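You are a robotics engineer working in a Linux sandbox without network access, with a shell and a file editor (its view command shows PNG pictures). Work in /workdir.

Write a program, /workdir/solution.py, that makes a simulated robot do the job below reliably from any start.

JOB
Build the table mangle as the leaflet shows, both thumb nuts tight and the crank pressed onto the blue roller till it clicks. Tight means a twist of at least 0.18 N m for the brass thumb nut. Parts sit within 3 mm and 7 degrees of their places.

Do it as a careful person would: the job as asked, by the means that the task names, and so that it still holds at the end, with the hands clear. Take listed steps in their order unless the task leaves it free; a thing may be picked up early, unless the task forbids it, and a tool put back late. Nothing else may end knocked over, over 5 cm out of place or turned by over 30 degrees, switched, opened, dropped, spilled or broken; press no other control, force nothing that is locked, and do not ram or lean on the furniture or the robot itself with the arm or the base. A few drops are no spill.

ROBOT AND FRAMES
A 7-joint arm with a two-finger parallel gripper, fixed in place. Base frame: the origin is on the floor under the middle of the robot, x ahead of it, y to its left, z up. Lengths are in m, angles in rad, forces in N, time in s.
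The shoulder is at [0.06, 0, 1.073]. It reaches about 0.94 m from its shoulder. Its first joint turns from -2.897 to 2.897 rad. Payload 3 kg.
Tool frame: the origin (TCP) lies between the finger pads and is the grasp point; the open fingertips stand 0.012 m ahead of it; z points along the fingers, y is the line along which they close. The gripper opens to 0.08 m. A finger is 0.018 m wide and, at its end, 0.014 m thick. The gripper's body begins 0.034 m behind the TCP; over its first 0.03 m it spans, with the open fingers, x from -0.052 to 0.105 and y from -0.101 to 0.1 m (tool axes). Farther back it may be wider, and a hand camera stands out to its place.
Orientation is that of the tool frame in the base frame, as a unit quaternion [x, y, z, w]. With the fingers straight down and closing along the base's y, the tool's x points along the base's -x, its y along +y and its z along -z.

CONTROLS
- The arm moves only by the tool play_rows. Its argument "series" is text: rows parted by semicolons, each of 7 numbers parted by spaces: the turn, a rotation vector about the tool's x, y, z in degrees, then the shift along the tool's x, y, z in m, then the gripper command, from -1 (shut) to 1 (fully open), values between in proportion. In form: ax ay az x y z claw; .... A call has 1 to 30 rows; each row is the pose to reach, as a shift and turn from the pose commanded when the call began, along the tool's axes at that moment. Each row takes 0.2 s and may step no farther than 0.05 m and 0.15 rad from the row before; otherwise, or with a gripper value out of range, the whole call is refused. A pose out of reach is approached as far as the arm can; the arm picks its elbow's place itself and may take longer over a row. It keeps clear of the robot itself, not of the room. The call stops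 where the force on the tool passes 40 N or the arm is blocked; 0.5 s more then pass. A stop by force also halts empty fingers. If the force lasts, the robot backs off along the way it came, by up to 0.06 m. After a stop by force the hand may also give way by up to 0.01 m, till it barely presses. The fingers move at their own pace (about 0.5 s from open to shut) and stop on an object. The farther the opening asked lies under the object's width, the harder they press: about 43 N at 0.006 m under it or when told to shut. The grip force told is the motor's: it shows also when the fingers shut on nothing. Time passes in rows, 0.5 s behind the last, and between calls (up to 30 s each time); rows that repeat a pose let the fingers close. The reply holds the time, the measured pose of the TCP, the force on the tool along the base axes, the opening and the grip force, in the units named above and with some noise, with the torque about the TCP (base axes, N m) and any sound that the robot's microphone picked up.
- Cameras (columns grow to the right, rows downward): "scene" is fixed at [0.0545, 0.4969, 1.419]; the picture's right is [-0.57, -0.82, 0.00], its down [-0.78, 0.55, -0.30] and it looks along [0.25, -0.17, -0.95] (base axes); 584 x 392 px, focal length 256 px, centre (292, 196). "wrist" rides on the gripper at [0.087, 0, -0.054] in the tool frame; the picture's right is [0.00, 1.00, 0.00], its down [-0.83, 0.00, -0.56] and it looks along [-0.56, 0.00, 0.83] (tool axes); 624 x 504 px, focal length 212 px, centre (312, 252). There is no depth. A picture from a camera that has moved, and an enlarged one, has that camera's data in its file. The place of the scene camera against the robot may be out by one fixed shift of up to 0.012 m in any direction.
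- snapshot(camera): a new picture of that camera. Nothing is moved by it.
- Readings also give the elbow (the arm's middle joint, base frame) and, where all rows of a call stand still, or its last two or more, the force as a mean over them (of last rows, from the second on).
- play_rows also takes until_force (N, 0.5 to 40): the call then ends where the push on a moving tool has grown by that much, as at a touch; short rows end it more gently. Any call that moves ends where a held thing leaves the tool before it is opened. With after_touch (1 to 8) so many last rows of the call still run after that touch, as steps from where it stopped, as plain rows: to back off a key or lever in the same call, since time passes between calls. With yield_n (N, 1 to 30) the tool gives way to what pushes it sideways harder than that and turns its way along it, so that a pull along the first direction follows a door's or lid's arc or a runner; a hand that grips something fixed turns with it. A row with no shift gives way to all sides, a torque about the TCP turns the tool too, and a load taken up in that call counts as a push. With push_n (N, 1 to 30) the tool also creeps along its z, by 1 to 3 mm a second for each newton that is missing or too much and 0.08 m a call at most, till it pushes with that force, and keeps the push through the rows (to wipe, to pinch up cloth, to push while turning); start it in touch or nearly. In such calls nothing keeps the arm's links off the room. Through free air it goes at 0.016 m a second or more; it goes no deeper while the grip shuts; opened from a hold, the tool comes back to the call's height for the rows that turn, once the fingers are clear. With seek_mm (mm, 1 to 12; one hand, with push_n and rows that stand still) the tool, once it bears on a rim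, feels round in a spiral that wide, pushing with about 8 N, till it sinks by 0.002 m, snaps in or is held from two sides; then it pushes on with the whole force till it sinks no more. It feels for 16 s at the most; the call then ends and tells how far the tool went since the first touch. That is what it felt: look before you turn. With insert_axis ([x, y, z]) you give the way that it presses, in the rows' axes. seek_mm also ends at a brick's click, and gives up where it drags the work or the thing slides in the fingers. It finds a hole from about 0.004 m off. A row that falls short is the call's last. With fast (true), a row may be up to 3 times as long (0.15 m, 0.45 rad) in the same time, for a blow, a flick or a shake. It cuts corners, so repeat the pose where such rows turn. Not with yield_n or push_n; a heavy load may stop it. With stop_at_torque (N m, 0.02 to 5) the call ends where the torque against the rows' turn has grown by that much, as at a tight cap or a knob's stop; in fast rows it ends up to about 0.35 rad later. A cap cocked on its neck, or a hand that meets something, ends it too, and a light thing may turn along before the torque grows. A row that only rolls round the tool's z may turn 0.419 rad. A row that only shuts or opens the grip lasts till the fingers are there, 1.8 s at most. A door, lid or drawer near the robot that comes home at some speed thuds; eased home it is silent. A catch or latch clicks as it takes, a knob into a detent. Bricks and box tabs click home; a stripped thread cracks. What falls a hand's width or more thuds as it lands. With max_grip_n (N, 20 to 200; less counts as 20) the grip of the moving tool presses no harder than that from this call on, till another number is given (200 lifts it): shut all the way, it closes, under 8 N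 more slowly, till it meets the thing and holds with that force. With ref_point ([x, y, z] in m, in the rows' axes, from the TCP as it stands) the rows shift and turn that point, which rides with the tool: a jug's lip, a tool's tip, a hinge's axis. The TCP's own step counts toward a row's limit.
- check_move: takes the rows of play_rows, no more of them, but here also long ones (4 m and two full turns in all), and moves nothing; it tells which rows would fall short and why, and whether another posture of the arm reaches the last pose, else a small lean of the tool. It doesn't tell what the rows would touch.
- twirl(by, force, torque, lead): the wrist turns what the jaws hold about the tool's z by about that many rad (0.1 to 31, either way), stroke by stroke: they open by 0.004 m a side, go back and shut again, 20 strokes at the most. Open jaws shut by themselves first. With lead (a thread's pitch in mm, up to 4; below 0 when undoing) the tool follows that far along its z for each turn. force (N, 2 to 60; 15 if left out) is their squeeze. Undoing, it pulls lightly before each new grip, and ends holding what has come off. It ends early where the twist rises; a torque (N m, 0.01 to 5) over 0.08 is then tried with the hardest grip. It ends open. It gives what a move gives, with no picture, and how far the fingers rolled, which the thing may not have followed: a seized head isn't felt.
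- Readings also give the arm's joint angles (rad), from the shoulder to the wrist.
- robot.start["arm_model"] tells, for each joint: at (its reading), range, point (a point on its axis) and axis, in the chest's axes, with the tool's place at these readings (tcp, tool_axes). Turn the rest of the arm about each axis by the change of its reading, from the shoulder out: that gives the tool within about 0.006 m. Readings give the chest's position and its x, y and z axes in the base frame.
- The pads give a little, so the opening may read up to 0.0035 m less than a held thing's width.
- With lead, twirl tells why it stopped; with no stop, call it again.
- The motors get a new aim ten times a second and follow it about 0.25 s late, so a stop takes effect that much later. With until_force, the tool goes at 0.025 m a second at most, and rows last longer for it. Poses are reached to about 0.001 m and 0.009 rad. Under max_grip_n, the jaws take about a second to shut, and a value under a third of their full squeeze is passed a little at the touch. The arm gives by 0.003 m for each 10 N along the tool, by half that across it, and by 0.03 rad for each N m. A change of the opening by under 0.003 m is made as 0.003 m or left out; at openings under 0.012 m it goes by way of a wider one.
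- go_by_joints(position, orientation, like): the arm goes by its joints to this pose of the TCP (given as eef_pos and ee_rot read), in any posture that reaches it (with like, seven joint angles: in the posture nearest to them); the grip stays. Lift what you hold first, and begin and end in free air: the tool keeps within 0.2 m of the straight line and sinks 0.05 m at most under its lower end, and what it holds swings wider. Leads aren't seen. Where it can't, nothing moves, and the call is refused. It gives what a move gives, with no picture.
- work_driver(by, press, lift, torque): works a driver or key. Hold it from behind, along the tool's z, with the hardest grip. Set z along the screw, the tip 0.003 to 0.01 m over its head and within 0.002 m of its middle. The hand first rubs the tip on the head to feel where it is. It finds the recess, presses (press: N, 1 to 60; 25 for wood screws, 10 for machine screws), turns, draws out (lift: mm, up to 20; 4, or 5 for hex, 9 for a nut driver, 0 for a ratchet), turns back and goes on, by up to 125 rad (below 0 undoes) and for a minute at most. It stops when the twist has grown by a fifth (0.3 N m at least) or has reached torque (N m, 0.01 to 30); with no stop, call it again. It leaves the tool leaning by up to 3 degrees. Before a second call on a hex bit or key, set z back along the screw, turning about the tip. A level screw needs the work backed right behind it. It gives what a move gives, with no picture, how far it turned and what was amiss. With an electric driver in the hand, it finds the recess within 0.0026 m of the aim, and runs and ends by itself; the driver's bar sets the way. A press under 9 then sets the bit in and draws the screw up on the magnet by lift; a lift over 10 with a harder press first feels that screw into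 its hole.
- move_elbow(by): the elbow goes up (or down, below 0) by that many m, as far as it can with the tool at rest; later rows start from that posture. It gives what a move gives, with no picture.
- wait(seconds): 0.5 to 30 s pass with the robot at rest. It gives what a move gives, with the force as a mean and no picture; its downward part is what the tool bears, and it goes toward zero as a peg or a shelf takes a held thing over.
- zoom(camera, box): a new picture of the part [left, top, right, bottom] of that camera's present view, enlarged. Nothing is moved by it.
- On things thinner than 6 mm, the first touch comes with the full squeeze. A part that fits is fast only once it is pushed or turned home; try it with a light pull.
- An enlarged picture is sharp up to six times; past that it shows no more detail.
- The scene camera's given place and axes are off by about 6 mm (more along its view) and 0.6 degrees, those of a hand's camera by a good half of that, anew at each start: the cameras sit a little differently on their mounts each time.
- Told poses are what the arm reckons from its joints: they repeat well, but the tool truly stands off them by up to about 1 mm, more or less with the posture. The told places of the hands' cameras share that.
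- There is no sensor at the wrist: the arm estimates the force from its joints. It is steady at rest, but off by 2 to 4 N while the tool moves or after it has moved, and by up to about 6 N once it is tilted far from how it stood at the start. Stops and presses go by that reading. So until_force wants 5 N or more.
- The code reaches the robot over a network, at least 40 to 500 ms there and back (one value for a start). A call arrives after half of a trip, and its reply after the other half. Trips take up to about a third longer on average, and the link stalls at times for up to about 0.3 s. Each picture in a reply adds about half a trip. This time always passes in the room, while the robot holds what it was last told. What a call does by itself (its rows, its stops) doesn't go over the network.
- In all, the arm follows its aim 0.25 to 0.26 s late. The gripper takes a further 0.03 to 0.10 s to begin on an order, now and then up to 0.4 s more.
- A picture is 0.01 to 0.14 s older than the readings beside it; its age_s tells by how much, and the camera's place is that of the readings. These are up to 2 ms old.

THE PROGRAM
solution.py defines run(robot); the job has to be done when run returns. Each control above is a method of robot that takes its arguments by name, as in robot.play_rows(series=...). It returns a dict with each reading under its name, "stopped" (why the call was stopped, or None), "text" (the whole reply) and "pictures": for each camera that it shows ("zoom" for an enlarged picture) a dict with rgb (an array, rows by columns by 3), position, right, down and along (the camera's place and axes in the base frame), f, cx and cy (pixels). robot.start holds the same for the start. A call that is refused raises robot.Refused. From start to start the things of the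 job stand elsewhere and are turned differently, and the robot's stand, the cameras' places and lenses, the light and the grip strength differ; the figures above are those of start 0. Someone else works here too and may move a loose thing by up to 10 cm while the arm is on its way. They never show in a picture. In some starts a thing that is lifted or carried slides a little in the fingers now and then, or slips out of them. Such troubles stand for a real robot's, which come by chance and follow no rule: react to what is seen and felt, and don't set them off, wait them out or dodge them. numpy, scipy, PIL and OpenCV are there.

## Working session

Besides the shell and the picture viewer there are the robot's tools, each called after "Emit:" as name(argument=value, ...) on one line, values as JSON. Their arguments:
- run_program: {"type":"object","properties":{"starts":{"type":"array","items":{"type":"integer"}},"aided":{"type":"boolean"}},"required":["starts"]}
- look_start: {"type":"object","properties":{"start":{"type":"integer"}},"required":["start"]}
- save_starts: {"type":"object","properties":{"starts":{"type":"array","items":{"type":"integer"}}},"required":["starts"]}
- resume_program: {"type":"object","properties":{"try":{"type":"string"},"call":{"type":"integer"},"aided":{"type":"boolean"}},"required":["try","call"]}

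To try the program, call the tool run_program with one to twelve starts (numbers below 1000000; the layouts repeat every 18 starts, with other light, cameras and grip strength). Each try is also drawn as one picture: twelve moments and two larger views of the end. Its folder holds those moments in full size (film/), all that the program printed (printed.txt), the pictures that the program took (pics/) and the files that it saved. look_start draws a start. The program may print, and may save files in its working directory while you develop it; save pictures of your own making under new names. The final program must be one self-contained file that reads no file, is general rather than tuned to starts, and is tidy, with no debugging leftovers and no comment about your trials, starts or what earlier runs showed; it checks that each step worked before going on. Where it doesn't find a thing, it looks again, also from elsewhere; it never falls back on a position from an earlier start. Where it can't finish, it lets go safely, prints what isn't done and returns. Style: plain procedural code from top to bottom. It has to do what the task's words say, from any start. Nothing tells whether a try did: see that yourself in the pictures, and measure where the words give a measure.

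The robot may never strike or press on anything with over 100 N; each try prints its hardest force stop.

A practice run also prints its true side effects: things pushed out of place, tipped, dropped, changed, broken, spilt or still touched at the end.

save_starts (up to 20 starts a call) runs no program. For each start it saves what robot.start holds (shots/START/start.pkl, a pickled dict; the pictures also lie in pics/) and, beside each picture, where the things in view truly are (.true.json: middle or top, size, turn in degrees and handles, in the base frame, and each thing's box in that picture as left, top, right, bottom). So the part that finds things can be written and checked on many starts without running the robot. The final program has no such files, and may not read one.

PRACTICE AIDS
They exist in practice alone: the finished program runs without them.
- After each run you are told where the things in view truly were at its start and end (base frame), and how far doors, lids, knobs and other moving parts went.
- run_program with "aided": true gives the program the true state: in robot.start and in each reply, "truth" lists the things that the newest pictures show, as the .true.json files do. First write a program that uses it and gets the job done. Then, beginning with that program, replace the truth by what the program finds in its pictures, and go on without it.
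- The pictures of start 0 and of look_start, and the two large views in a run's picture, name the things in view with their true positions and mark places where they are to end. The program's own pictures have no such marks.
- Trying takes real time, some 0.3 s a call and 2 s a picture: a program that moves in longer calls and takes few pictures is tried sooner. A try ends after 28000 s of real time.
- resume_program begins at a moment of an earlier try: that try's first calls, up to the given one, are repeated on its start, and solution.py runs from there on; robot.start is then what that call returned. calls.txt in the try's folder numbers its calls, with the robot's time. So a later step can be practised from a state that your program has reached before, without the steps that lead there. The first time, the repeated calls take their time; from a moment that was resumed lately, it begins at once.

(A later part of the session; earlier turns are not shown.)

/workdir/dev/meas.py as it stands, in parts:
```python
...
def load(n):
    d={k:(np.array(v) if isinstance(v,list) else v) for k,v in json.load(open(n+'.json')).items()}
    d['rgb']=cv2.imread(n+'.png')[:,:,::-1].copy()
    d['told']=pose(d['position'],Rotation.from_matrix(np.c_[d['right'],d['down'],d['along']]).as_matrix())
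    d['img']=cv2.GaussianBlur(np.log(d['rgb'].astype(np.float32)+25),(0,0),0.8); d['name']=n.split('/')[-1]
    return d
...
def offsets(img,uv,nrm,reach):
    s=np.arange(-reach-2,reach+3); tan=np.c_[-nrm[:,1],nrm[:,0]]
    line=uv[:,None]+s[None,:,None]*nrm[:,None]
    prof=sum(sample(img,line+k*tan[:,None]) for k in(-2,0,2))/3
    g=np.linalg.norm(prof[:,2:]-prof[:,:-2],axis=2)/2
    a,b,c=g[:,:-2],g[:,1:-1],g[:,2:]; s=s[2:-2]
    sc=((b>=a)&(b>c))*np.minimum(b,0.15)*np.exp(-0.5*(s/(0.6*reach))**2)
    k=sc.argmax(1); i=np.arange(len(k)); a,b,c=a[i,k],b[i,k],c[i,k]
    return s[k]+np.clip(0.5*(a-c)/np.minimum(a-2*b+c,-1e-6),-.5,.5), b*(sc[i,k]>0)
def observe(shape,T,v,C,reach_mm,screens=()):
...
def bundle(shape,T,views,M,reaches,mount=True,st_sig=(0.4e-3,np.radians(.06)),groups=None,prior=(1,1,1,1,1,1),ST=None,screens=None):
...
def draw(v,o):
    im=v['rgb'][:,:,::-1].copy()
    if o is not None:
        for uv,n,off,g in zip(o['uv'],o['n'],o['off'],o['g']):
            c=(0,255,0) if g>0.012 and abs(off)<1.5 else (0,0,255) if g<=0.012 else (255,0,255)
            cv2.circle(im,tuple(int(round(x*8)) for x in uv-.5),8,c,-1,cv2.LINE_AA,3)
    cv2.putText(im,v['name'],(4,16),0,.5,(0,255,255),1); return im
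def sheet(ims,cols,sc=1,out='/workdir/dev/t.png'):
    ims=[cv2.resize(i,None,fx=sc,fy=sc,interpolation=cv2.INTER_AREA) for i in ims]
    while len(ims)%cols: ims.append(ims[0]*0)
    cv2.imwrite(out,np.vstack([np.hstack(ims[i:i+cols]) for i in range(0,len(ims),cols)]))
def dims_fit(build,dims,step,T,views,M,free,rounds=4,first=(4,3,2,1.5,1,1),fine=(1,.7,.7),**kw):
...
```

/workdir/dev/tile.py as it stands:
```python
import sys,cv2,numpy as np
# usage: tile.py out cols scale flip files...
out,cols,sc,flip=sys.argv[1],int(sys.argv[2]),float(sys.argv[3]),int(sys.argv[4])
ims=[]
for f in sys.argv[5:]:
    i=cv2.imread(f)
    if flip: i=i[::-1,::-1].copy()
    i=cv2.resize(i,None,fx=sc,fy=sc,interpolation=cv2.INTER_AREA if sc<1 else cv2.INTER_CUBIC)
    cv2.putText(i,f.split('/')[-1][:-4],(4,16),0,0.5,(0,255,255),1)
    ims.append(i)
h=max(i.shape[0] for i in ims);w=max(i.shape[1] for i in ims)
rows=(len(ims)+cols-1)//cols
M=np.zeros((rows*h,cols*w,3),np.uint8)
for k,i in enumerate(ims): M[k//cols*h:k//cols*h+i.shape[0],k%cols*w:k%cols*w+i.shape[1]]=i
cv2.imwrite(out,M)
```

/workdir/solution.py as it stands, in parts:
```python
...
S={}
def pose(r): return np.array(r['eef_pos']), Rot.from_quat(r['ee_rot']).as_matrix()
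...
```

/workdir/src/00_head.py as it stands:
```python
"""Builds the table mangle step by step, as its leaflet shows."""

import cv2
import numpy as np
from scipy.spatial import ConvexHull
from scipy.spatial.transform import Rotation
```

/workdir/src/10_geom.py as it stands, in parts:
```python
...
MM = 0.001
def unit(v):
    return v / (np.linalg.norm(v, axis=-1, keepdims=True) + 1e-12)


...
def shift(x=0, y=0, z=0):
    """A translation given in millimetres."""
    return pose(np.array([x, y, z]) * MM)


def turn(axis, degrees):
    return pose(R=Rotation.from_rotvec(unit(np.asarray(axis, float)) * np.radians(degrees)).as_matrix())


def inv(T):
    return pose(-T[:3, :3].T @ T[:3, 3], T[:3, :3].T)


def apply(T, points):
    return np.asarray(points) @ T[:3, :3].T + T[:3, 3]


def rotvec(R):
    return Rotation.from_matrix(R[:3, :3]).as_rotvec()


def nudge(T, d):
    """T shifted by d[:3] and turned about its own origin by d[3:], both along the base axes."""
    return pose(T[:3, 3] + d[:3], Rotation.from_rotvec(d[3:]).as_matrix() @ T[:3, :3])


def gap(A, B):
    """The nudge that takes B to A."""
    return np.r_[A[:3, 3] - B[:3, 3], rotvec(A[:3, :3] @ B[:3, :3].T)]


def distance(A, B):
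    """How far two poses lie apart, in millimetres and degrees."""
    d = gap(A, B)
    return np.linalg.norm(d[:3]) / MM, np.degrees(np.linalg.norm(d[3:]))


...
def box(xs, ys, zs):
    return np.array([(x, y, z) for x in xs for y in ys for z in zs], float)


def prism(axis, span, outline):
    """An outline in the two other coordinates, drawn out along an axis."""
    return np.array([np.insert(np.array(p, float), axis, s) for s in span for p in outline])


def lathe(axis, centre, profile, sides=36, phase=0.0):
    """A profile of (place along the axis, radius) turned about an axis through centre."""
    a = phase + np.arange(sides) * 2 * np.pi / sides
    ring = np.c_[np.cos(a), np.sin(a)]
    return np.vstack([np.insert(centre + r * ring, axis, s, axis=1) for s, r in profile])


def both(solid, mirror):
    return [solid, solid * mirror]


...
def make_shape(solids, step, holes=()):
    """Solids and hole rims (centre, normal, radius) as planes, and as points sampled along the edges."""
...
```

View /workdir/dev/t.png

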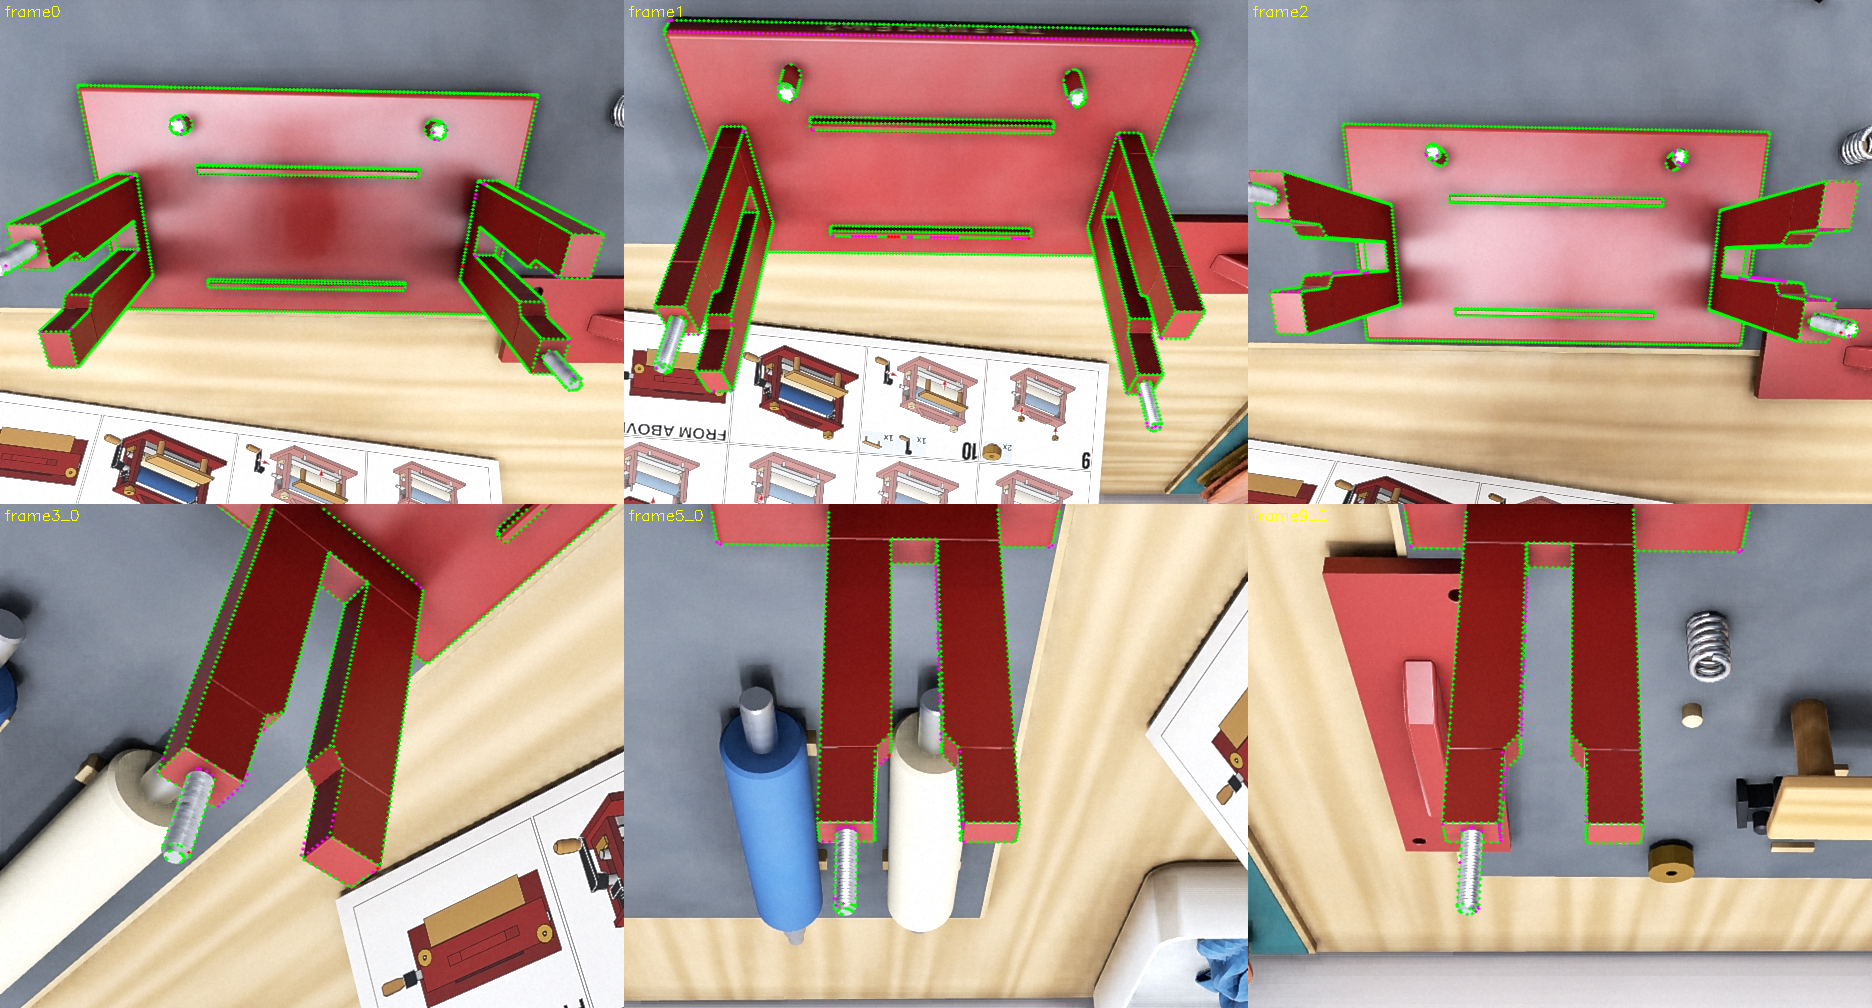

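```bash
cd /workdir
cat > src/20_kin.py <<'E'

# ---------------------------------------------------------------- the arm's kinematics

def arm_chain(q):
    """Tool poses, joint axes and points on them in the base frame, for rows of joint angles."""
    q = np.atleast_2d(q)
    arm = state.arm
    R, p = np.tile(np.eye(3), (len(q), 1, 1)), np.tile(arm["chest"], (len(q), 1))
    axes, points = [], []
    for j in range(7):
        axes.append(R @ arm["axis"][j])
        points.append(R @ arm["point"][j] + p)
        K = np.cross(np.eye(3), unit(arm["axis"][j]))
        a = (q[:, j] - arm["at"][j])[:, None, None]
        R = R @ (np.eye(3) + np.sin(a) * K + (1 - np.cos(a)) * (K @ K))
        p = points[-1] - R @ arm["point"][j]
    T = np.tile(np.eye(4), (len(q), 1, 1))
    T[:, :3, :3], T[:, :3, 3] = R @ arm["tool_axes"].T, R @ arm["tcp"] + p
    return T, np.stack(axes, 1), np.stack(points, 1)


def solve_joints(goals, seeds):
    """Joint angles near the seeds for tool poses, with the third joint kept; also how far (rad) they stay
    from the joints' limits, which is below zero for a pose out of reach."""
    goals = np.reshape(goals, (-1, 4, 4))
    q = np.array(np.broadcast_to(seeds, (len(goals), 7)), float)
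    low, high = state.arm["range"].T
    free = [0, 1, 3, 4, 5, 6]
    for _ in range(25):
        T, axes, points = arm_chain(q)
        spin = Rotation.from_matrix(goals[:, :3, :3] @ T[:, :3, :3].transpose(0, 2, 1)).as_rotvec()
        miss = np.c_[goals[:, :3, 3] - T[:, :3, 3], 0.3 * spin]
        J = np.concatenate([np.cross(axes, T[:, None, :3, 3] - points), 0.3 * axes], 2)[:, free]
        step = np.linalg.solve(J @ J.transpose(0, 2, 1) + 2e-4 * np.eye(6), J @ miss[..., None])[..., 0]
        q[:, free] += step * np.minimum(1, 0.5 / (np.abs(step).max(1, keepdims=True) + 1e-9))
        q[:, 3] = np.maximum(q[:, 3], 0.5)
    q[:, 6] = (q[:, 6] - (low[6] + high[6]) / 2 + np.pi) % (2 * np.pi) + (low[6] + high[6]) / 2 - np.pi
    margin = np.minimum(q - low, high - q).min(1)
    margin = np.minimum(margin, q[:, 3] - 0.55)
    return q, np.where(np.linalg.norm(miss, axis=1) < MM, margin, -1)


def elbow_up(goals):
    """The plain posture, elbow up, for tool poses."""
    goals = np.reshape(goals, (-1, 4, 4))
    wrist = goals[:, :3, 3] - 0.2 * goals[:, :3, 2] - state.shoulder
    seeds = np.tile([0, 0.4, 0, 2.0, 0, 0.75, 0], (len(goals), 1))
    seeds[:, 0] = np.arctan2(wrist[:, 1], wrist[:, 0])
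    seeds[:, 6] = seeds[:, 0] - np.arctan2(-goals[:, 0, 1], goals[:, 1, 1])
    return solve_joints(goals, seeds)
E
cat > dev/k1.py <<'E'
import pickle,types
for f in ('00_head','10_geom','20_kin'): exec(open(f'/workdir/src/{f}.py').read())
np.set_printoptions(precision=2,suppress=True,linewidth=170)
d=pickle.load(open('/workdir/shots/7/start.pkl','rb'))
state=types.SimpleNamespace(arm={k:np.array(v) for k,v in d['arm_model'].items()}); state.arm['chest']=np.array(d['chest position']); state.shoulder=np.array([.06,0,1.073])
print(arm_chain([-2.142,0.66,1.71,2.944,-2.473,0.449,1.82])[0][0])
def down(yaw): 
    x=np.array([np.cos(yaw),np.sin(yaw),0]); return pose(R=np.c_[x,np.cross(-Z,x),-Z])
if __name__=='__main__':
  for r in (.28,.35,.45,.55,.65,.75,.78,.8,.83,.87):
    G=[pose([.06+r,0,.74])@turn(Y,-t)@down(np.pi) for t in range(-50,71,10)]
    q,m=elbow_up(G); print(r,m)
  print('sideways')
  for r in (.28,.35,.45,.55,.65,.75,.78):
    G=[pose([.06+r,0,.74])@turn(X,t)@down(-np.pi/2) for t in range(0,71,10)]
    q,m=elbow_up(G); print(r,m, q[-2])
  print('shelf')
  rng=np.random.default_rng(0)
  for rx,ry in ((10,-603),(30,-553),(173,-670),(172,-571),(-76,-573),(23,-670)):
   for leg in (-65,65):
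    G=pose([.06+(-52-9-ry)/1000+.009,-(leg-rx)/1000,.729+.037])@turn(Y,-60)@down(np.pi)
    lo,hi=state.arm['range'].T; S=rng.uniform(lo,hi,(600,7)); S[:,1]=abs(S[:,1]); S[:,3]=2.3
    q,m=solve_joints([G]*600,S); _,_,P=arm_chain(q); ok=(m>0.05)&(P[:,3,2]>1.0)
    i=np.argsort(-m*ok)[:2]; print(rx,ry,leg,ok.sum(),elbow_up(G)[1],*[f'{q[k]} {m[k]:.2f} el{P[k,3]} wr{P[k,5,2]:.2f}' for k in i[:1]])
E
python3 dev/k1.py
```

```text
[[-0.76  0.    0.64  0.4 ]
 [ 0.    1.   -0.    0.  ]
 [-0.64  0.   -0.76  0.89]
 [ 0.    0.    0.    1.  ]]
0.28 [ 0.61  0.48  0.35  0.24  0.13  0.05  0.   -0.32 -0.67 -0.98 -1.23 -1.44 -1.6 ]
0.35 [ 0.85  0.71  0.57  0.45  0.33  0.24  0.18 -0.09 -0.42 -0.72 -0.99 -1.21 -1.39]
0.45 [ 0.91  1.02  0.92  0.77  0.65  0.54  0.45  0.16 -0.14 -0.42 -0.68 -0.92 -1.11]
0.55 [ 0.64  0.79  0.91  1.    1.01  0.88  0.65  0.37  0.1  -0.17 -0.42 -0.65 -0.85]
0.65 [-1.   -1.    0.53  0.74  0.84  0.91  0.86  0.59  0.32  0.06 -0.18 -0.4  -0.6 ]
0.75 [-1.   -1.   -1.   -1.    0.26  0.62  0.7   0.73  0.56  0.31  0.07 -0.14 -0.33]
0.78 [-1.   -1.   -1.   -1.   -1.    0.34  0.59  0.64  0.64  0.39  0.15 -0.06 -0.23]
0.8 [-1.   -1.   -1.   -1.   -1.   -1.    0.46  0.58  0.59  0.45  0.21  0.01 -0.16]
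0.83 [-1.   -1.   -1.   -1.   -1.   -1.   -1.    0.41  0.48  0.47  0.32  0.12 -0.03]
0.87 [-1.   -1.   -1.   -1.   -1.   -1.   -1.   -1.    0.03  0.27  0.22  0.08 -1.  ]
sideways
0.28 [0.05 0.26 0.25 0.26 0.29 0.35 0.42 0.48] [-0.45  0.53  0.    2.62  1.12  1.05 -3.15]
0.35 [0.24 0.37 0.4  0.42 0.46 0.52 0.58 0.59] [-0.38  0.58  0.    2.45  1.14  1.09 -3.03]
0.45 [0.54 0.59 0.64 0.69 0.73 0.79 0.79 0.76] [-0.31  0.69  0.    2.18  1.13  1.15 -2.86]
0.55 [0.88 0.9  0.95 1.   1.01 0.96 0.89 0.81] [-0.27  0.84  0.    1.86  1.1   1.21 -2.68]
0.65 [0.91 0.9  0.88 0.86 0.81 0.75 0.68 0.59] [-0.24  1.05  0.    1.44  1.07  1.29 -2.48]
0.75 [ 0.62  0.61  0.58  0.51  0.42  0.28  0.01 -1.  ] [-0.23  1.53  0.    0.56  1.01  1.49 -2.13]
0.78 [ 0.34  0.32  0.26  0.13 -1.   -1.   -1.   -1.  ] [-0.23  1.85  0.    0.5   1.    1.6  -1.92]
shelf
10 -603 -65 0 [-0.61] [ 2.72 -0.66 -2.63  2.32  3.34  0.85 -3.54] -0.48 el[ 0.3  -0.07  1.28] wr0.94
10 -603 65 0 [-0.62] [ 0.1   0.58 -0.2   2.32 -3.29  0.8  -2.97] -0.43 el[0.3  0.01 1.29] wr0.94
30 -553 -65 0 [-0.71] [-0.94  2.66  2.14  2.98 -1.79  3.11  2.25] -1.00 el[ 0.22 -0.11  0.81] wr1.17
30 -553 65 0 [-0.75] [-2.82 -0.53  2.79  2.48 -3.23  0.9  -2.92] -0.37 el[0.28 0.04 1.31] wr0.94
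173 -670 -65 52 [0.19] [ 0.66  0.78 -0.25  1.89 -2.51  0.54 -3.3 ] 0.35 el[0.29 0.15 1.24] wr0.94
173 -670 65 0 [-0.43] [ 2.59 -1.62  0.99  5.08  0.28  0.52  1.8 ] -2.05 el[ 0.29 -0.23  1.1 ] wr0.89
172 -571 -65 72 [0.3] [ 0.93  0.66 -0.38  2.2  -2.48  0.66 -3.15] 0.38 el[0.24 0.18 1.28] wr0.95
172 -571 65 0 [-0.66] [-0.56  0.71  0.69  2.42 -2.89  0.96 -3.66] -0.02 el[ 0.3  -0.09  1.27] wr0.94
-76 -573 -65 0 [-0.7] [ 1.14  0.97 -0.92  2.42  3.13  0.86 -2.29] -0.27 el[0.24 0.24 1.21] wr0.92
-76 -573 65 71 [-0.62] [-0.54  0.57  0.19  2.34  2.75  0.78 -3.14] 0.11 el[ 0.27 -0.11  1.3 ] wr0.95
23 -670 -65 0 [-0.44] [-0.66  0.92  0.75  2.1  -2.9   0.79 -3.88] -0.23 el[ 0.32 -0.13  1.22] wr0.93
23 -670 65 0 [-0.46] [-1.02  1.01  0.84  2.06 -3.13  0.62  2.32] -0.27 el[ 0.27 -0.22  1.19] wr0.92
```

```bash
cd /workdir; cat > src/00_head.py <<'E'
"""Builds the table mangle step by step, as its leaflet shows."""

from types import SimpleNamespace

import cv2
import numpy as np
from scipy.spatial import ConvexHull
from scipy.spatial.transform import Rotation

state = SimpleNamespace()


class Trouble(Exception):
    """A step did not go as it should."""
E
cat > src/30_move.py <<'E'

# ---------------------------------------------------------------- moving

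FULL_OPENING = 80


def note(reply):
    """Keeps the readings of a reply."""
    state.reply = reply
    state.tool = pose(reply["eef_pos"], Rotation.from_quat(reply["ee_rot"]).as_matrix())
    state.joints = np.array(reply["joint angles"])
    state.width = reply["grip_width"] / MM
    state.force = np.array(reply["ft_force"])
    return reply


def line(A, B, step, degrees=7.5):
    """Poses from A (left out) to B, at most step millimetres and so many degrees apart."""
    mm, angle = distance(A, B)
    count = max(1, int(np.ceil(max(mm / step, angle / degrees))))
    return [nudge(A, gap(B, A) * k / count) for k in range(1, count + 1)]


def series(path):
    claw = np.clip(2 * state.opening / FULL_OPENING - 1, -1, 1)
    rows = [inv(state.aim) @ T for T in path]
    return ";".join(" ".join("%.5f" % v for v in (*np.degrees(rotvec(T)), *T[:3, 3], claw)) for T in rows)


def play(path, **options):
    """Runs the tool through the poses and tells whether it got to the end."""
    for first in range(0, len(path), 30):
        part = path[first:first + 30]
        reply = note(state.robot.play_rows(series=series(part), **options))
        short = "out of reach" in reply["text"]
        if reply["stopped"] or short or "push_n" in options or "yield_n" in options:
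            state.aim = state.tool
        else:
            state.aim = part[-1]
        if reply["stopped"] or short:
            return False
    return True


def move(*goals, step=45):
    """Goes through free air in straight lines."""
    path = []
    for goal in goals:
        path += line(path[-1] if path else state.aim, goal, step)
    follow(path)


def follow(path):
    if not play(path + path[-1:]):
        raise Trouble("a move was cut short: %s" % (state.reply["stopped"] or "out of reach"))
    mm, degrees = distance(state.tool, state.aim)
    if mm > 2 or degrees > 0.8:
        state.aim = state.tool


def set_opening(mm, **options):
    state.opening = mm
    play([state.aim], **options)


def swing(goal, joints):
    """Goes by the joints to a pose, in the given posture."""
    quaternion = Rotation.from_matrix(goal[:3, :3]).as_quat()
    reply = note(state.robot.go_by_joints(position=goal[:3, 3].tolist(), orientation=quaternion.tolist(),
                                          like=joints.tolist()))
    state.aim = state.tool
    if reply["stopped"] or distance(state.tool, goal)[0] > 10:
        raise Trouble("the arm did not get into its posture")


def at_height(T, z):
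    return pose([T[0, 3], T[1, 3], z], T[:3, :3])


def cross(goal):
    """Goes in a straight line to a pose, turning the way that the wrist's range allows."""
    ends, margin = elbow_up([state.aim, goal])
    if margin[1] < 0:
        raise Trouble("a pose is out of reach")
    ends[0, 6] += 2 * np.pi * np.round((state.joints[6] - ends[0, 6]) / (2 * np.pi))
    t = np.linspace(0, 1, 61)[:, None]
    poses = arm_chain(ends[0] + t * (ends[1] - ends[0]))[0]
    poses[:, :3, 3] = state.aim[:3, 3] + t * (goal - state.aim)[:3, 3]
    poses[0], poses[-1] = state.aim, goal
    sizes = np.array([distance(A, B) for A, B in zip(poses, poses[1:])]).max(0)
    stride = max(1, int(min(45 / (sizes[0] + 1e-6), 7.5 / (sizes[1] + 1e-6), 60)))
    path = []
    for T in poses[::-1][::stride][::-1]:
        path += line(path[-1] if path else state.aim, T, 48, 8)
    return path
E
cat > dev/t_collect.py <<'E'

import json
CAMERA = pose([0.0866, 0, -0.054], np.array([[0, -0.8268, -0.5625], [1, 0, 0], [0, -0.5625, 0.8268]]))
def begin(robot):
    state.robot=robot; note(robot.start); state.aim=state.tool; state.opening=80
    state.arm={k:np.array(v) for k,v in robot.start['arm_model'].items()}; state.arm['chest']=np.array(robot.start['chest position']); state.shoulder=state.arm['chest']+state.arm['point'][0]
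def keep(name,pic,**extra):
    cv2.imwrite(name+'.png',pic['rgb'][:,:,::-1])
    d={k:(v.tolist() if hasattr(v,'tolist') else v) for k,v in pic.items() if k!='rgb'}; d.update(extra,width=state.width,tool=state.tool.tolist(),q=state.joints.tolist())
    json.dump(d,open(name+'.json','w'))
def zoom_at(P,k,name,**extra):
    Q=apply(inv(state.tool@CAMERA),P); u,v=Q[:2]/Q[2]*211.8+[312,252]; w,h=312/k,252/k
    u=np.clip(u,w,624-w); v=np.clip(v,h,504-h)
    r=state.robot.zoom(camera='wrist',box=[int(round(x)) for x in (u-w,v-h,u+w,v+h)]); keep(name,r['pictures']['zoom'],**extra)
def down(deg): return turn(Z,deg)@turn(X,180)
def view_pose(P,yaw,tilt,dist):
    T=down(yaw)@turn(Y,tilt); look=T[:3,:3]@[-np.sin(np.radians(14)),0,np.cos(np.radians(14))]
    return pose(np.array(P)-look*dist-T[:3,:3]@CAMERA[:3,3],T[:3,:3])
def goto(T,z=0.97):
    move(at_height(state.aim,max(z,state.aim[2,3])))
    follow(cross(at_height(T,max(z,T[2,3])))); move(T)
E
cat src/00_head.py src/10_geom.py src/20_kin.py src/30_move.py dev/t_collect.py > solution.py; cat >> solution.py <<'E'
def run(robot):
    begin(robot)
    goto(pose([.5,0,1.])@down(180))
    for w in (80,50,24):
        set_opening(w); zoom_at(apply(state.tool,[0,0,0]),{80:2.6,50:3.6,24:5}[w],f'fing{w}')
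    set_opening(80)
    for n,P,d,k in [('brass',[0.489,0.314,0.736],.15,6),('black',[0.527,0.134,0.741],.16,6),('nut',[0.614,0.367,0.737],.14,6),('spring',[0.446,0.379,0.741],.14,6),('bar',[0.731,0.244,0.742],.25,2.7),('shelf',[0.496,0.232,0.757],.21,2.4),('crank',[0.477,-0.264,0.739],.16,3.5),('drive',[0.605,-0.326,0.748],.24,2.3),('plain',[0.68,-0.316,0.748],.24,2.5),('gutter',[0.49,0.002,0.737],.2,2.5)]:
        az=np.degrees(np.arctan2(P[1],P[0]-.06)); i=0
        for y,t in [(180,0),(180,-20),(105,-45),(105,10),(255,0),(255,-45),(40,-40),(320,-40)]:
            T=view_pose(P,az+y,t,d+(0.03 if t<-20 else 0))
            if elbow_up(T)[1][0]<0.12 or elbow_up(at_height(T,.97))[1][0]<.12: continue
            hand=apply(T,box((-.06,.116),(-.105,.105),(-.16,-.034))); F=(hand[:,0].max()>.6)&(hand[:,1].max()>-.125)&(hand[:,1].min()<.125)&(hand[:,2].min()<.9)
            if F or hand[:,2].min()<.80: continue
            goto(T); print(n,y,t,state.joints,np.round(gap(state.tool,T)*1000,1))
            zoom_at(P,k,f'{n}{i}'); i+=1
            if n=='drive': zoom_at(np.array(P)+[-.006,-.11,0],6,f'driveend{i}')
    T=state.aim
    for d in (0.3,0.3,0.3,0.3,0.3,-0.3,-0.3,-0.3,-0.3,-0.3,-1,1,-2,2):
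        move(shift(d,d,0)@state.aim); print(d,np.round(gap(state.tool,state.aim)*1000,1))
E
```

```text
(no output)
```

Emit:
run_program(starts=[7])

```text
start 7: the program ran to its end; ended at 321 s after 204 calls; force stops 0; side effects: none; picture: runs/008_start7/film.png
truly, at the start (base frame, m): table mangle frame middle [0.663, -0.001, 0.808], turned -91.0 degrees; mangle gutter middle [0.49, 0.002, 0.737], turned -91.0 degrees; plain roller middle [0.68, -0.316, 0.748], turned -179.0 degrees; drive roller middle [0.605, -0.326, 0.748], turned 177.0 degrees; brass bearing middle [0.489, 0.314, 0.736], turned -149.0 degrees; black bearing middle [0.573, 0.304, 0.741], turned -174.0 degrees; coil spring middle [0.613, 0.17, 0.741], turned -91.0 degrees; brass bearing middle [0.416, -0.032, 0.736], turned 89.0 degrees; black bearing middle [0.527, 0.134, 0.741], turned 66.0 degrees; coil spring middle [0.446, 0.379, 0.741], turned -155.0 degrees; mangle top bar middle [0.731, 0.244, 0.742], turned -91.0 degrees; feed shelf middle [0.496, 0.232, 0.757], turned 179.0 degrees; brass thumb nut middle [0.614, 0.367, 0.737], turned 87.0 degrees; brass thumb nut middle [0.415, 0.105, 0.737], turned -57.0 degrees; black roller crank middle [0.477, -0.264, 0.739], turned -3.0 degrees; grey work board middle [0.559, -0.029, 0.732], turned -91.0 degrees
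truly, at the end (base frame, m): table mangle frame middle [0.663, -0.001, 0.808], turned -91.0 degrees; mangle gutter middle [0.49, 0.002, 0.737], turned -91.0 degrees; plain roller middle [0.68, -0.316, 0.748], turned -179.0 degrees; drive roller middle [0.605, -0.326, 0.748], turned 177.0 degrees; brass bearing middle [0.489, 0.314, 0.736], turned -149.0 degrees; black bearing middle [0.573, 0.304, 0.741], turned -174.0 degrees; coil spring middle [0.613, 0.17, 0.741], turned -91.0 degrees; brass bearing middle [0.416, -0.032, 0.736], turned 89.0 degrees; black bearing middle [0.527, 0.134, 0.741], turned 66.0 degrees; coil spring middle [0.446, 0.379, 0.741], turned -155.0 degrees; mangle top bar middle [0.731, 0.244, 0.742], turned -91.0 degrees; feed shelf middle [0.496, 0.232, 0.757], turned 179.0 degrees; brass thumb nut middle [0.614, 0.367, 0.737], turned 87.0 degrees; brass thumb nut middle [0.415, 0.105, 0.737], turned -57.0 degrees; grey work board middle [0.559, -0.029, 0.732], turned -91.0 degrees; mangle leaflet middle [0.913, -0.07, 0.853], turned -100.0 degrees
237  0.597  2.3    0.042  0.716  1.114] [-0.4  0.1 -0.1  2.3 -0.9  0.3]
shelf 255 0 [-0.241  0.19   0.787  2.377 -0.227  0.641 -1.073] [-0.1 -0.1 -0.8  1.6 -1.2 -6.2]
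crank 180 0 [-0.873  0.384  0.295  2.25  -0.216  0.536  0.152] [-0.3  0.3 -0.2  0.6  1.9 -1.3]
crank 180 -20 [-0.684  0.26   0.04   2.574 -0.403 -0.045  0.323] [-0.3 -0.1 -0.6  0.5 -0.5  0.7]
crank 105 10 [-1.079  0.375  0.351  2.297  0.056  0.567  1.08 ] [-0.2 -0.1 -0.1 -1.3 -0.3 -0.9]
crank 255 -45 [-1.185  0.293  0.288  2.365  1.004  0.869 -2.47 ] [-0.5 -0.1  0.1 -3.2 -2.8 -1.4]
crank 320 -40 [-1.044  0.621  0.342  1.77   0.159  1.388 -2.653] [-0.7  0.4  0.2 -0.   1.1 -4.1]
drive 180 0 [-0.511  0.501 -0.031  1.749  0.017  0.89  -0.014] [-0.6  0.2  0.5 -2.5 -1.4  2.5]
drive 180 -20 [-0.501  0.255 -0.037  2.279  0.03   0.262 -0.024] [-0.6  0.6 -0.2  0.3  1.   2.8]
drive 105 10 [-0.527  0.52  -0.155  1.733  0.284  0.977  1.018] [-0.6  0.  -0.4 -5.5  2.4 -1.6]
drive 255 0 [-0.681  0.452  0.202  1.841 -0.12   0.859 -1.187] [-0.6 -0.3  0.3 -4.5  0.4 -1.1]
drive 255 -45 [-1.218  0.513  0.316  1.887  0.749  1.028 -2.185] [-0.4 -0.4 -0.3 -1.2  1.5 -2.4]
plain 180 0 [-0.445  0.693 -0.037  1.426  0.031  1.026 -0.017] [-0.5  0.4  0.   3.9 -0.9  1.3]
plain 180 -20 [-0.429  0.396 -0.04   2.049  0.037  0.347 -0.026] [-0.4  0.3  0.7 -0.9  0.1 -0. ]
plain 105 10 [-0.463  0.714 -0.168  1.41   0.304  1.108  1.04 ] [-0.2  0.3 -0.2 -1.  -1.5  0.3]
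plain 255 0 [-0.579  0.628  0.182  1.55  -0.131  0.97  -1.192] [-0.2 -0.   0.  -4.7 -4.3 -3.4]
plain 255 -45 [-1.189  0.686  0.433  1.655  0.607  1.026 -2.039] [-0.2  0.2  0.3 -1.7  0.4  0.2]
gutter 180 0 [-0.634  0.147  0.618  2.505 -0.178  0.525  0.131] [-0.2  0.1 -0.3 -4.   2.  -0.7]
gutter 180 -20 [-0.503 -0.019  0.592  2.862  0.346 -0.056 -0.264] [-0.  -0.1 -0.2 -1.  -0.6  1.3]
gutter 255 0 [-0.351  0.061  0.431  2.599 -0.056  0.487 -1.183] [-0.3  0.3 -0.3 -0.4 -2.8  0.5]
gutter 255 -45 [-0.506  0.127  0.031  2.524  0.97   0.984 -2.555] [ 0.2 -0.4 -0.4 -1.3 -1.5  1.6]
0.3 [-0.1  0.4 -0.  -1.3 -1.5  1.6]
0.3 [-0.4  0.1 -0.  -1.3 -1.5  1.6]
0.3 [ 0.3 -0.2 -0.2 -1.3 -1.5  1.6]
0.3 [-0.1 -0.5 -0.2 -1.3 -1.5  1.6]
0.3 [-0.7  0.5 -0.1 -1.3 -1.5  1.6]
-0.3 [-0.4  0.7 -0.1 -1.3 -1.5  1.6]
-0.3 [ 0.3  0.2 -0.2 -1.3 -1.5  1.6]
-0.3 [ 0.6  0.6 -0.2 -1.3 -1.5  1.6]
-0.3 [-0.3  0.3 -0.  -1.3 -1.5  1.6]
-0.3 [ 0.2 -0.3 -0.3 -1.3 -1.5  1.6]
-1 [-0.1 -0.5 -0.3 -1.3 -1.5  1.6]
1 [-0.4 -0.4 -0.4 -1.3 -1.5  1.6]
-2 [-0.3  0.6 -0.3 -1.3 -1.5  1.6]
2 [-0.3 -0.2 -0.1 -1.3 -1.5  1.6]
```

```bash
cd /workdir; D=$(ls -d runs/*_start7 | tail -1); echo $D; ls $D/*.png | xargs -n1 basename | tr '\n' ' '; python3 dev/tile.py dev/t.png 6 0.5 0 $D/{shelf,crank,driveend,bar}[0-7].png
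```

```text
runs/008_start7
bar0.png bar1.png bar2.png bar3.png brass0.png brass1.png brass2.png brass3.png brass4.png crank0.png crank1.png crank2.png crank3.png crank4.png drive0.png drive1.png drive2.png drive3.png drive4.png driveend1.png driveend2.png driveend3.png driveend4.png driveend5.png film.png fing24.png fing50.png fing80.png gutter0.png gutter1.png gutter2.png gutter3.png nut0.png nut1.png nut2.png nut3.png plain0.png plain1.png plain2.png plain3.png plain4.png shelf0.png shelf1.png shelf2.png shelf3.png spring0.png spring1.png spring2.png spring3.png spring4.png 
```

View /workdir/dev/t.png

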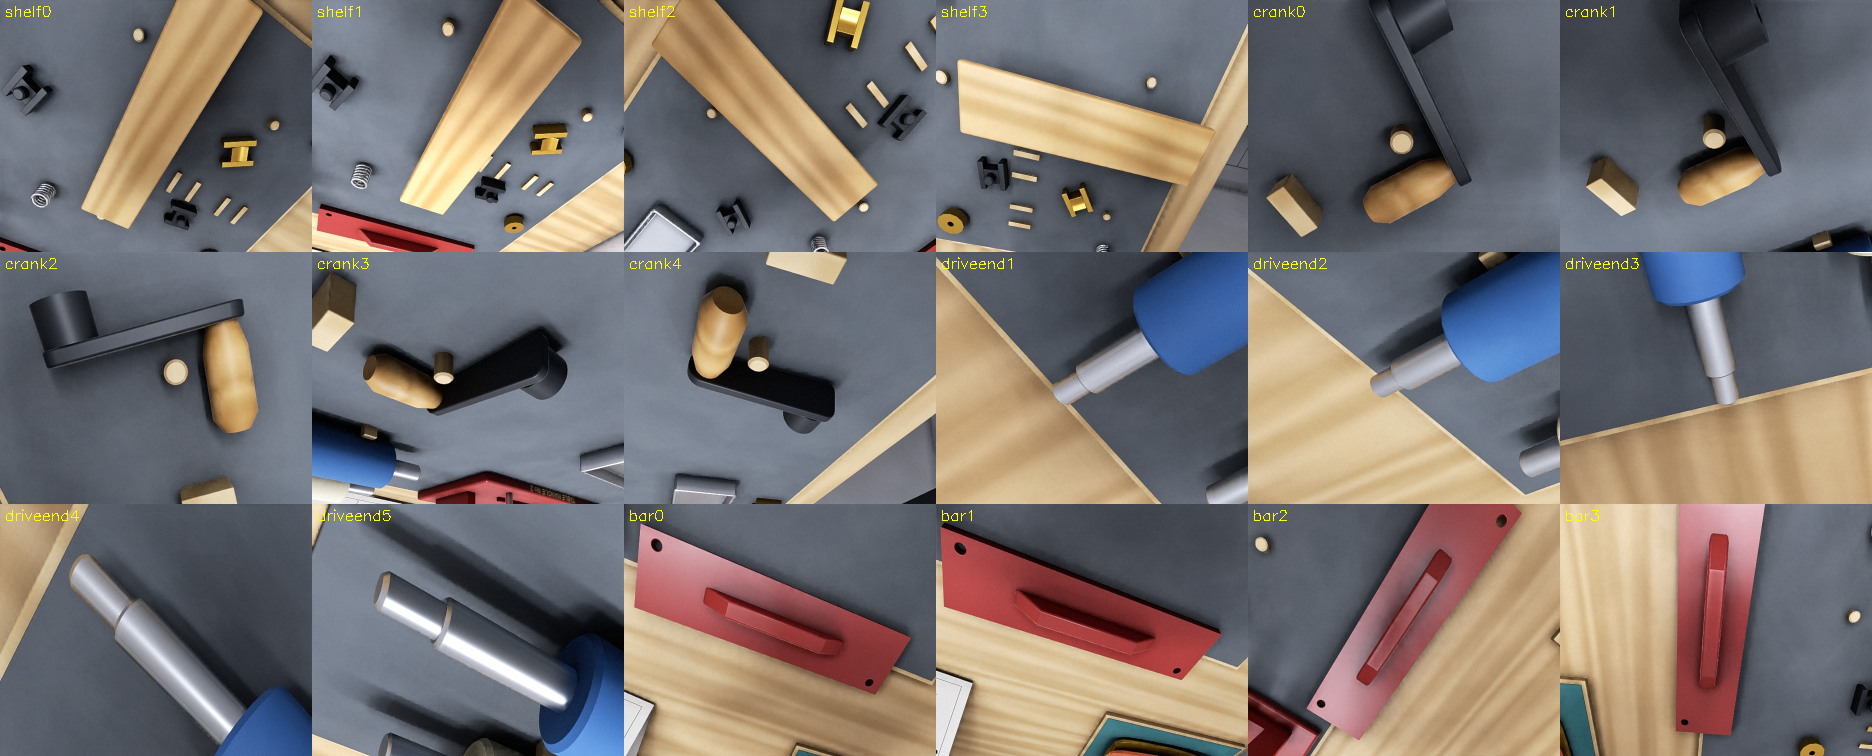

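```bash
cd /workdir; python3 - <<'E'
s=open('dev/meas.py').read()
s=s.replace("cv2.GaussianBlur(np.log(d['rgb'].astype(np.float32)+25),(0,0),0.8)","cv2.GaussianBlur(d['rgb'].astype(np.float32),(0,0),0.8)")
s=s.replace("""    sc=((b>=a)&(b>c))*np.minimum(b,0.15)""","""    lev=prof[:,2:-2].mean(2)+25
    sc=((b>=a)&(b>c))*np.minimum(b/lev,0.15)""").replace("b*(sc[i,k]>0)","b/lev[i,k]*(sc[i,k]>0)")
open('dev/meas.py','w').write(s)
E
python3 dev/m_frame.py | head -2
cat > dev/m_parts.py <<'E'
exec(open('/workdir/dev/meas.py').read())
D='/workdir/runs/008_start7/'; M=np.load('/workdir/dev/M7.npy')
def V(*pats): return [load(f[:-4]) for p in pats for f in sorted(glob.glob((D if p[0]!='/' else '')+p+'.png'))]
def P(x,y,z,yaw): return pose([x,y,z])@turn(Z,yaw)
def brass(d):
    globals().update(d)
    return both(prism(1,(-fy,fy),[(xi,h),(xo,h),(xo,c),(xo-c,0),(xi+c2,0),(xi,c2)]),[-1,1,1])+[box((-xi,xi),(-wy,wy),(w0,w1))],[]
def black(d):
    globals().update(d)
    return both(prism(1,(-fy,fy),[(xi,h),(xo,h),(xo,c),(xo-c,0),(xi+c2,0),(xi,c2)]),[-1,1,1])+[box((-xi,xi),(-wy,wy),(w0,w1)),lathe(2,(0,0),[(w1,pr),(pz-pc,pr),(pz,pr-pc)])],[]
def nut(d):
    globals().update(d)
    return [lathe(2,(0,0),[(z0,r),(z1,r)],12),lathe(2,(0,0),[(0,cr),(z0,cr)])],[((0,0,z1),Z,hr)]
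def bar(d):
    globals().update(d)
    return [box((-bx,bx),(-by,by),(0,t)),prism(1,(-hy,hy),[(-h0,t),(h0,t),(h1,hz),(-h1,hz)])],[((s*sx,-s*sy,t),Z,hr) for s in(1,-1)]
def shelf(d):
    globals().update(d)
    return [box((-bx,bx),(-by,by),(z0,z1))]+[lathe(2,(s*lx,ly),[(0,lr),(z0,lr)]) for s in(1,-1)],[]
def gutter(d):
    globals().update(d)
    return [box((-bx,bx),(-by,by),(0,t))]+both(box((-bx,bx),(by-w,by),(t,h)),[1,-1,1])+both(box((bx-w,bx),(w-by,by-w),(t,h)),[-1,1,1]),[]
def plain(d):
    globals().update(d)
    return [lathe(0,(0,0),[(-L,r-c),(-L+c,r),(L-c,r),(L,r-c)],48),lathe(0,(0,0),[(-S,sr-.7),(-S+.7,sr),(S-.7,sr),(S,sr-.7)])],[]
def drive(d):
    globals().update(d)
    return [lathe(0,(0,0),[(-L,r-c),(-L+c,r),(L-c,r),(L,r-c)],48),lathe(0,(0,0),[(-S,sr-.7),(-S+.7,sr),(S1-.7,sr),(S1,sr-.7)]),lathe(0,(0,0),[(S1,er),(S2-1,er),(S2,er-1)])],[]
def crank(d):
    globals().update(d)
    return [lathe(0,(0,0),[(0,hr),(x1,hr)]),prism(0,(x1,x2),[(-a0,-w0),(-a0,w0),(a1,-w1),(a1,w1)]),lathe(0,(ky,0),[(x2,k0),(k1x,k1),(k2x,k2),(k3x,k3)])],[]
jobs=dict(
 brass=(brass,dict(fy=14,xi=6.5,xo=11.5,h=14,c=.6,c2=1.5,wy=7,w0=2,w1=14),.7,[P(.489,.314,.729,-149)],V('brass?'),'fy xi xo h wy w1 c c2 w0'),
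 black=(black,dict(fy=14,xi=6.5,xo=11.5,h=14,c=.6,c2=1.5,wy=7,w0=2,w1=14,pr=4.5,pz=24,pc=1),.7,[P(.527,.134,.729,66)],V('/workdir/runs/004_start7/p_black','/workdir/runs/006_start7/black[0123]','shelf[23]'),'fy xi xo h wy w1 c2 pr pz pc'),
 nut=(nut,dict(z0=5,z1=16,r=13,cr=8,hr=3.3),.7,[P(.614,.367,.729,87+a) for a in(0,15)],V('nut?'),'z0 z1 r cr hr'),
 bar=(bar,dict(bx=112,by=29,t=8,hy=7,h0=55,h1=38,hz=26,sx=100,sy=20,hr=3.6),1.5,[P(.731,.244,.729,-91)],V('bar?','/workdir/runs/004_start7/p_bar'),'bx by t hy h0 h1 hz sx sy hr'),
 shelf=(shelf,dict(bx=85,by=22,z0=50,z1=56,lx=65,ly=0,lr=7),1.5,[P(.496,.232,.729,179)],V('shelf?','/workdir/runs/006_start7/frame9*','/workdir/runs/006_start7/nut[12]','/workdir/runs/006_start7/black[12]'),'bx by z0 z1 lx ly lr'),
 gutter=(gutter,dict(bx=92,by=28,t=2,w=2,h=16),1.5,[P(.49,.002,.729,-91)],V('gutter?','/workdir/runs/006_start7/gutter?'),'bx by t w h'),
 plain=(plain,dict(L=86,r=19,c=2,S=116,sr=7),1.5,[P(.68,-.316,.748,-89)],V('plain?'),'L r c S sr'),
 drive=(drive,dict(L=86,r=19,c=2,S=116,sr=7,S1=124,S2=139,er=5.5),1.5,[P(.605,-.326,.748,-93)@shift(-11.5)],V('drive?','driveend?'),'L r c S sr S1 S2 er'),
 crank=(crank,dict(hr=11,x1=17,x2=23,a0=10,a1=67,w0=10,w1=8,ky=58,k0=5,k1x=33,k1=8.5,k2x=56,k2=9,k3x=64,k3=6),1,[P(.477,-.264,.739,-93)@shift(-32,-28)],V('crank?','/workdir/runs/004_start7/p_crank'),'hr x1 x2 a0 a1 w0 w1 ky k0 k1x k1 k2x k2 k3x k3'),
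)
ims=[]
for n in sys.argv[1:] or jobs:
    b,d,step,Ts,views,free=jobs[n]; print('==',n)
    best=None
    for T_ in Ts:
        so,ho=b(d); q=bundle(make_shape(so,step,ho),T_,views,M,(3,2.5,2,2,1.5,1.5,1),mount=False,prior=(1,1,1e-3,.01,.01,1) if n not in('crank',) else (1,1,1e-3,.1,.1,1))
        sc=sum(((np.abs(o['off'])<1.5)&(o['g']>.015)).sum() for o in q['obs'] if o)
        if best is None or sc>best[0]: best=(sc,q['T'])
    q=dims_fit(b,d,step,best[1],views,M,free.split(),rounds=6,first=(2.5,2,2),fine=(1.2,.8,.8),mount=False,prior=(1,1,1e-4,.005,.005,1) if n not in('crank',) else (1,1,1e-3,.1,.1,1))
    print(q['T'][:3,3]*1000,np.degrees(rotvec(q['T'])))
    ims+=[draw(views[i],q['obs'][i]) for i in (0,2)]
sheet(ims,6,.5) if len(ims)>6 else sheet(ims,2 if len(ims)<5 else 3)
E
python3 dev/m_parts.py
```

```text
bx=116.82(0.61) by0=-67.43(0.35) by1=49.34(0.26) bz=10.50(0.21) xi=93.89(0.49) xo=105.46(0.55) yo=27.80(0.14) ys=7.47(0.04) yt=12.10(0.06) z0=28.94(0.25) z1=103.56(0.55) z2=108.99(0.59) z3=133.01(0.69) sy=19.91(0.10) sx=99.51(0.52) sr=2.90(0.02) sz=157.25(0.81) rx=59.91(0.32) ry0=29.23(0.15) ry1=32.87(0.17) rz=15.49(0.22) px=64.82(0.34) py=-51.81(0.27) pr=3.91(0.03) pz=28.61(0.29)
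T [672.52  -0.58 730.48] [  0.05   0.03 -90.89] M [ 1.46  1.59 -0.96] [-0.64  0.23  0.14] [0.2  0.19 0.72 0.42 0.42 1.41 0.21 0.64 1.32 0.43 1.04 1.05]
== brass
fy=13.93(0.02) xi=6.91(0.01) xo=11.51(0.02) h=13.79(0.07) wy=6.97(0.02) w1=15.17(0.08) c=-0.13(0.04) c2=1.10(0.10) w0=-0.06(0.20)
[489.44 313.9  729.31] [  -0.14   -0.27 -148.77]
== black
fy=13.79(0.03) xi=6.75(0.02) xo=11.63(0.03) h=14.12(0.04) wy=6.93(0.03) w1=14.25(0.04) c2=1.94(0.08) pr=4.48(0.02) pz=24.23(0.05) pc=1.20(0.03)
[527.57 134.45 729.92] [-0.02 -0.1  65.59]
== nut
z0=3.62(0.75) z1=14.77(0.69) r=13.16(0.07) cr=8.00(2.00) hr=3.28(0.03)
[614.35 367.17 729.38] [ 0.15 -0.27 86.95]
== bar
bx=112.22(0.13) by=29.06(0.04) t=7.64(0.13) hy=6.65(0.03) h0=56.70(0.20) h1=40.17(0.10) hz=25.90(0.16) sx=100.16(0.15) sy=20.04(0.12) hr=3.71(0.08)
[731.22 244.33 729.36] [ -0.02   0.05 -90.51]
== shelf
bx=84.94(0.09) by=21.87(0.03) z0=49.04(0.12) z1=55.32(0.12) lx=65.13(0.08) ly=0.74(0.25) lr=7.89(0.04)
[496.63 233.45 728.88] [ -0.25  -2.02 178.67]
== gutter
bx=91.16(0.07) by=27.40(0.03) t=3.35(0.08) w=1.61(0.02) h=16.94(0.06)
[490.64   1.95 727.74] [  0.02   0.18 -90.89]
== plain
L=85.41(0.11) r=19.11(0.03) c=2.02(0.08) S=116.17(0.13) sr=6.95(0.05)
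[ 680.68 -315.82  747.77] [  0.16   0.   -90.86]
== drive
L=85.35(0.10) r=19.02(0.03) c=1.94(0.05) S=115.55(0.19) sr=6.74(0.03) S1=124.49(0.13) S2=139.59(0.14) er=5.29(0.04)
[ 605.35 -314.41  747.82] [  0.22   0.57 -90.9 ]
== crank
hr=10.98(0.04) x1=16.10(0.05) x2=21.63(0.06) a0=10.33(0.07) a1=66.94(0.17) w0=10.54(0.07) w1=7.86(0.09) ky=58.32(0.11) k0=5.98(0.08) k1x=31.88(0.32) k1=9.09(0.05) k2x=58.02(0.21) k2=9.57(0.05) k3x=64.17(0.13) k3=5.99(0.06)
[ 451.29 -230.55  739.93] [ -3.22   1.11 -93.52]
```

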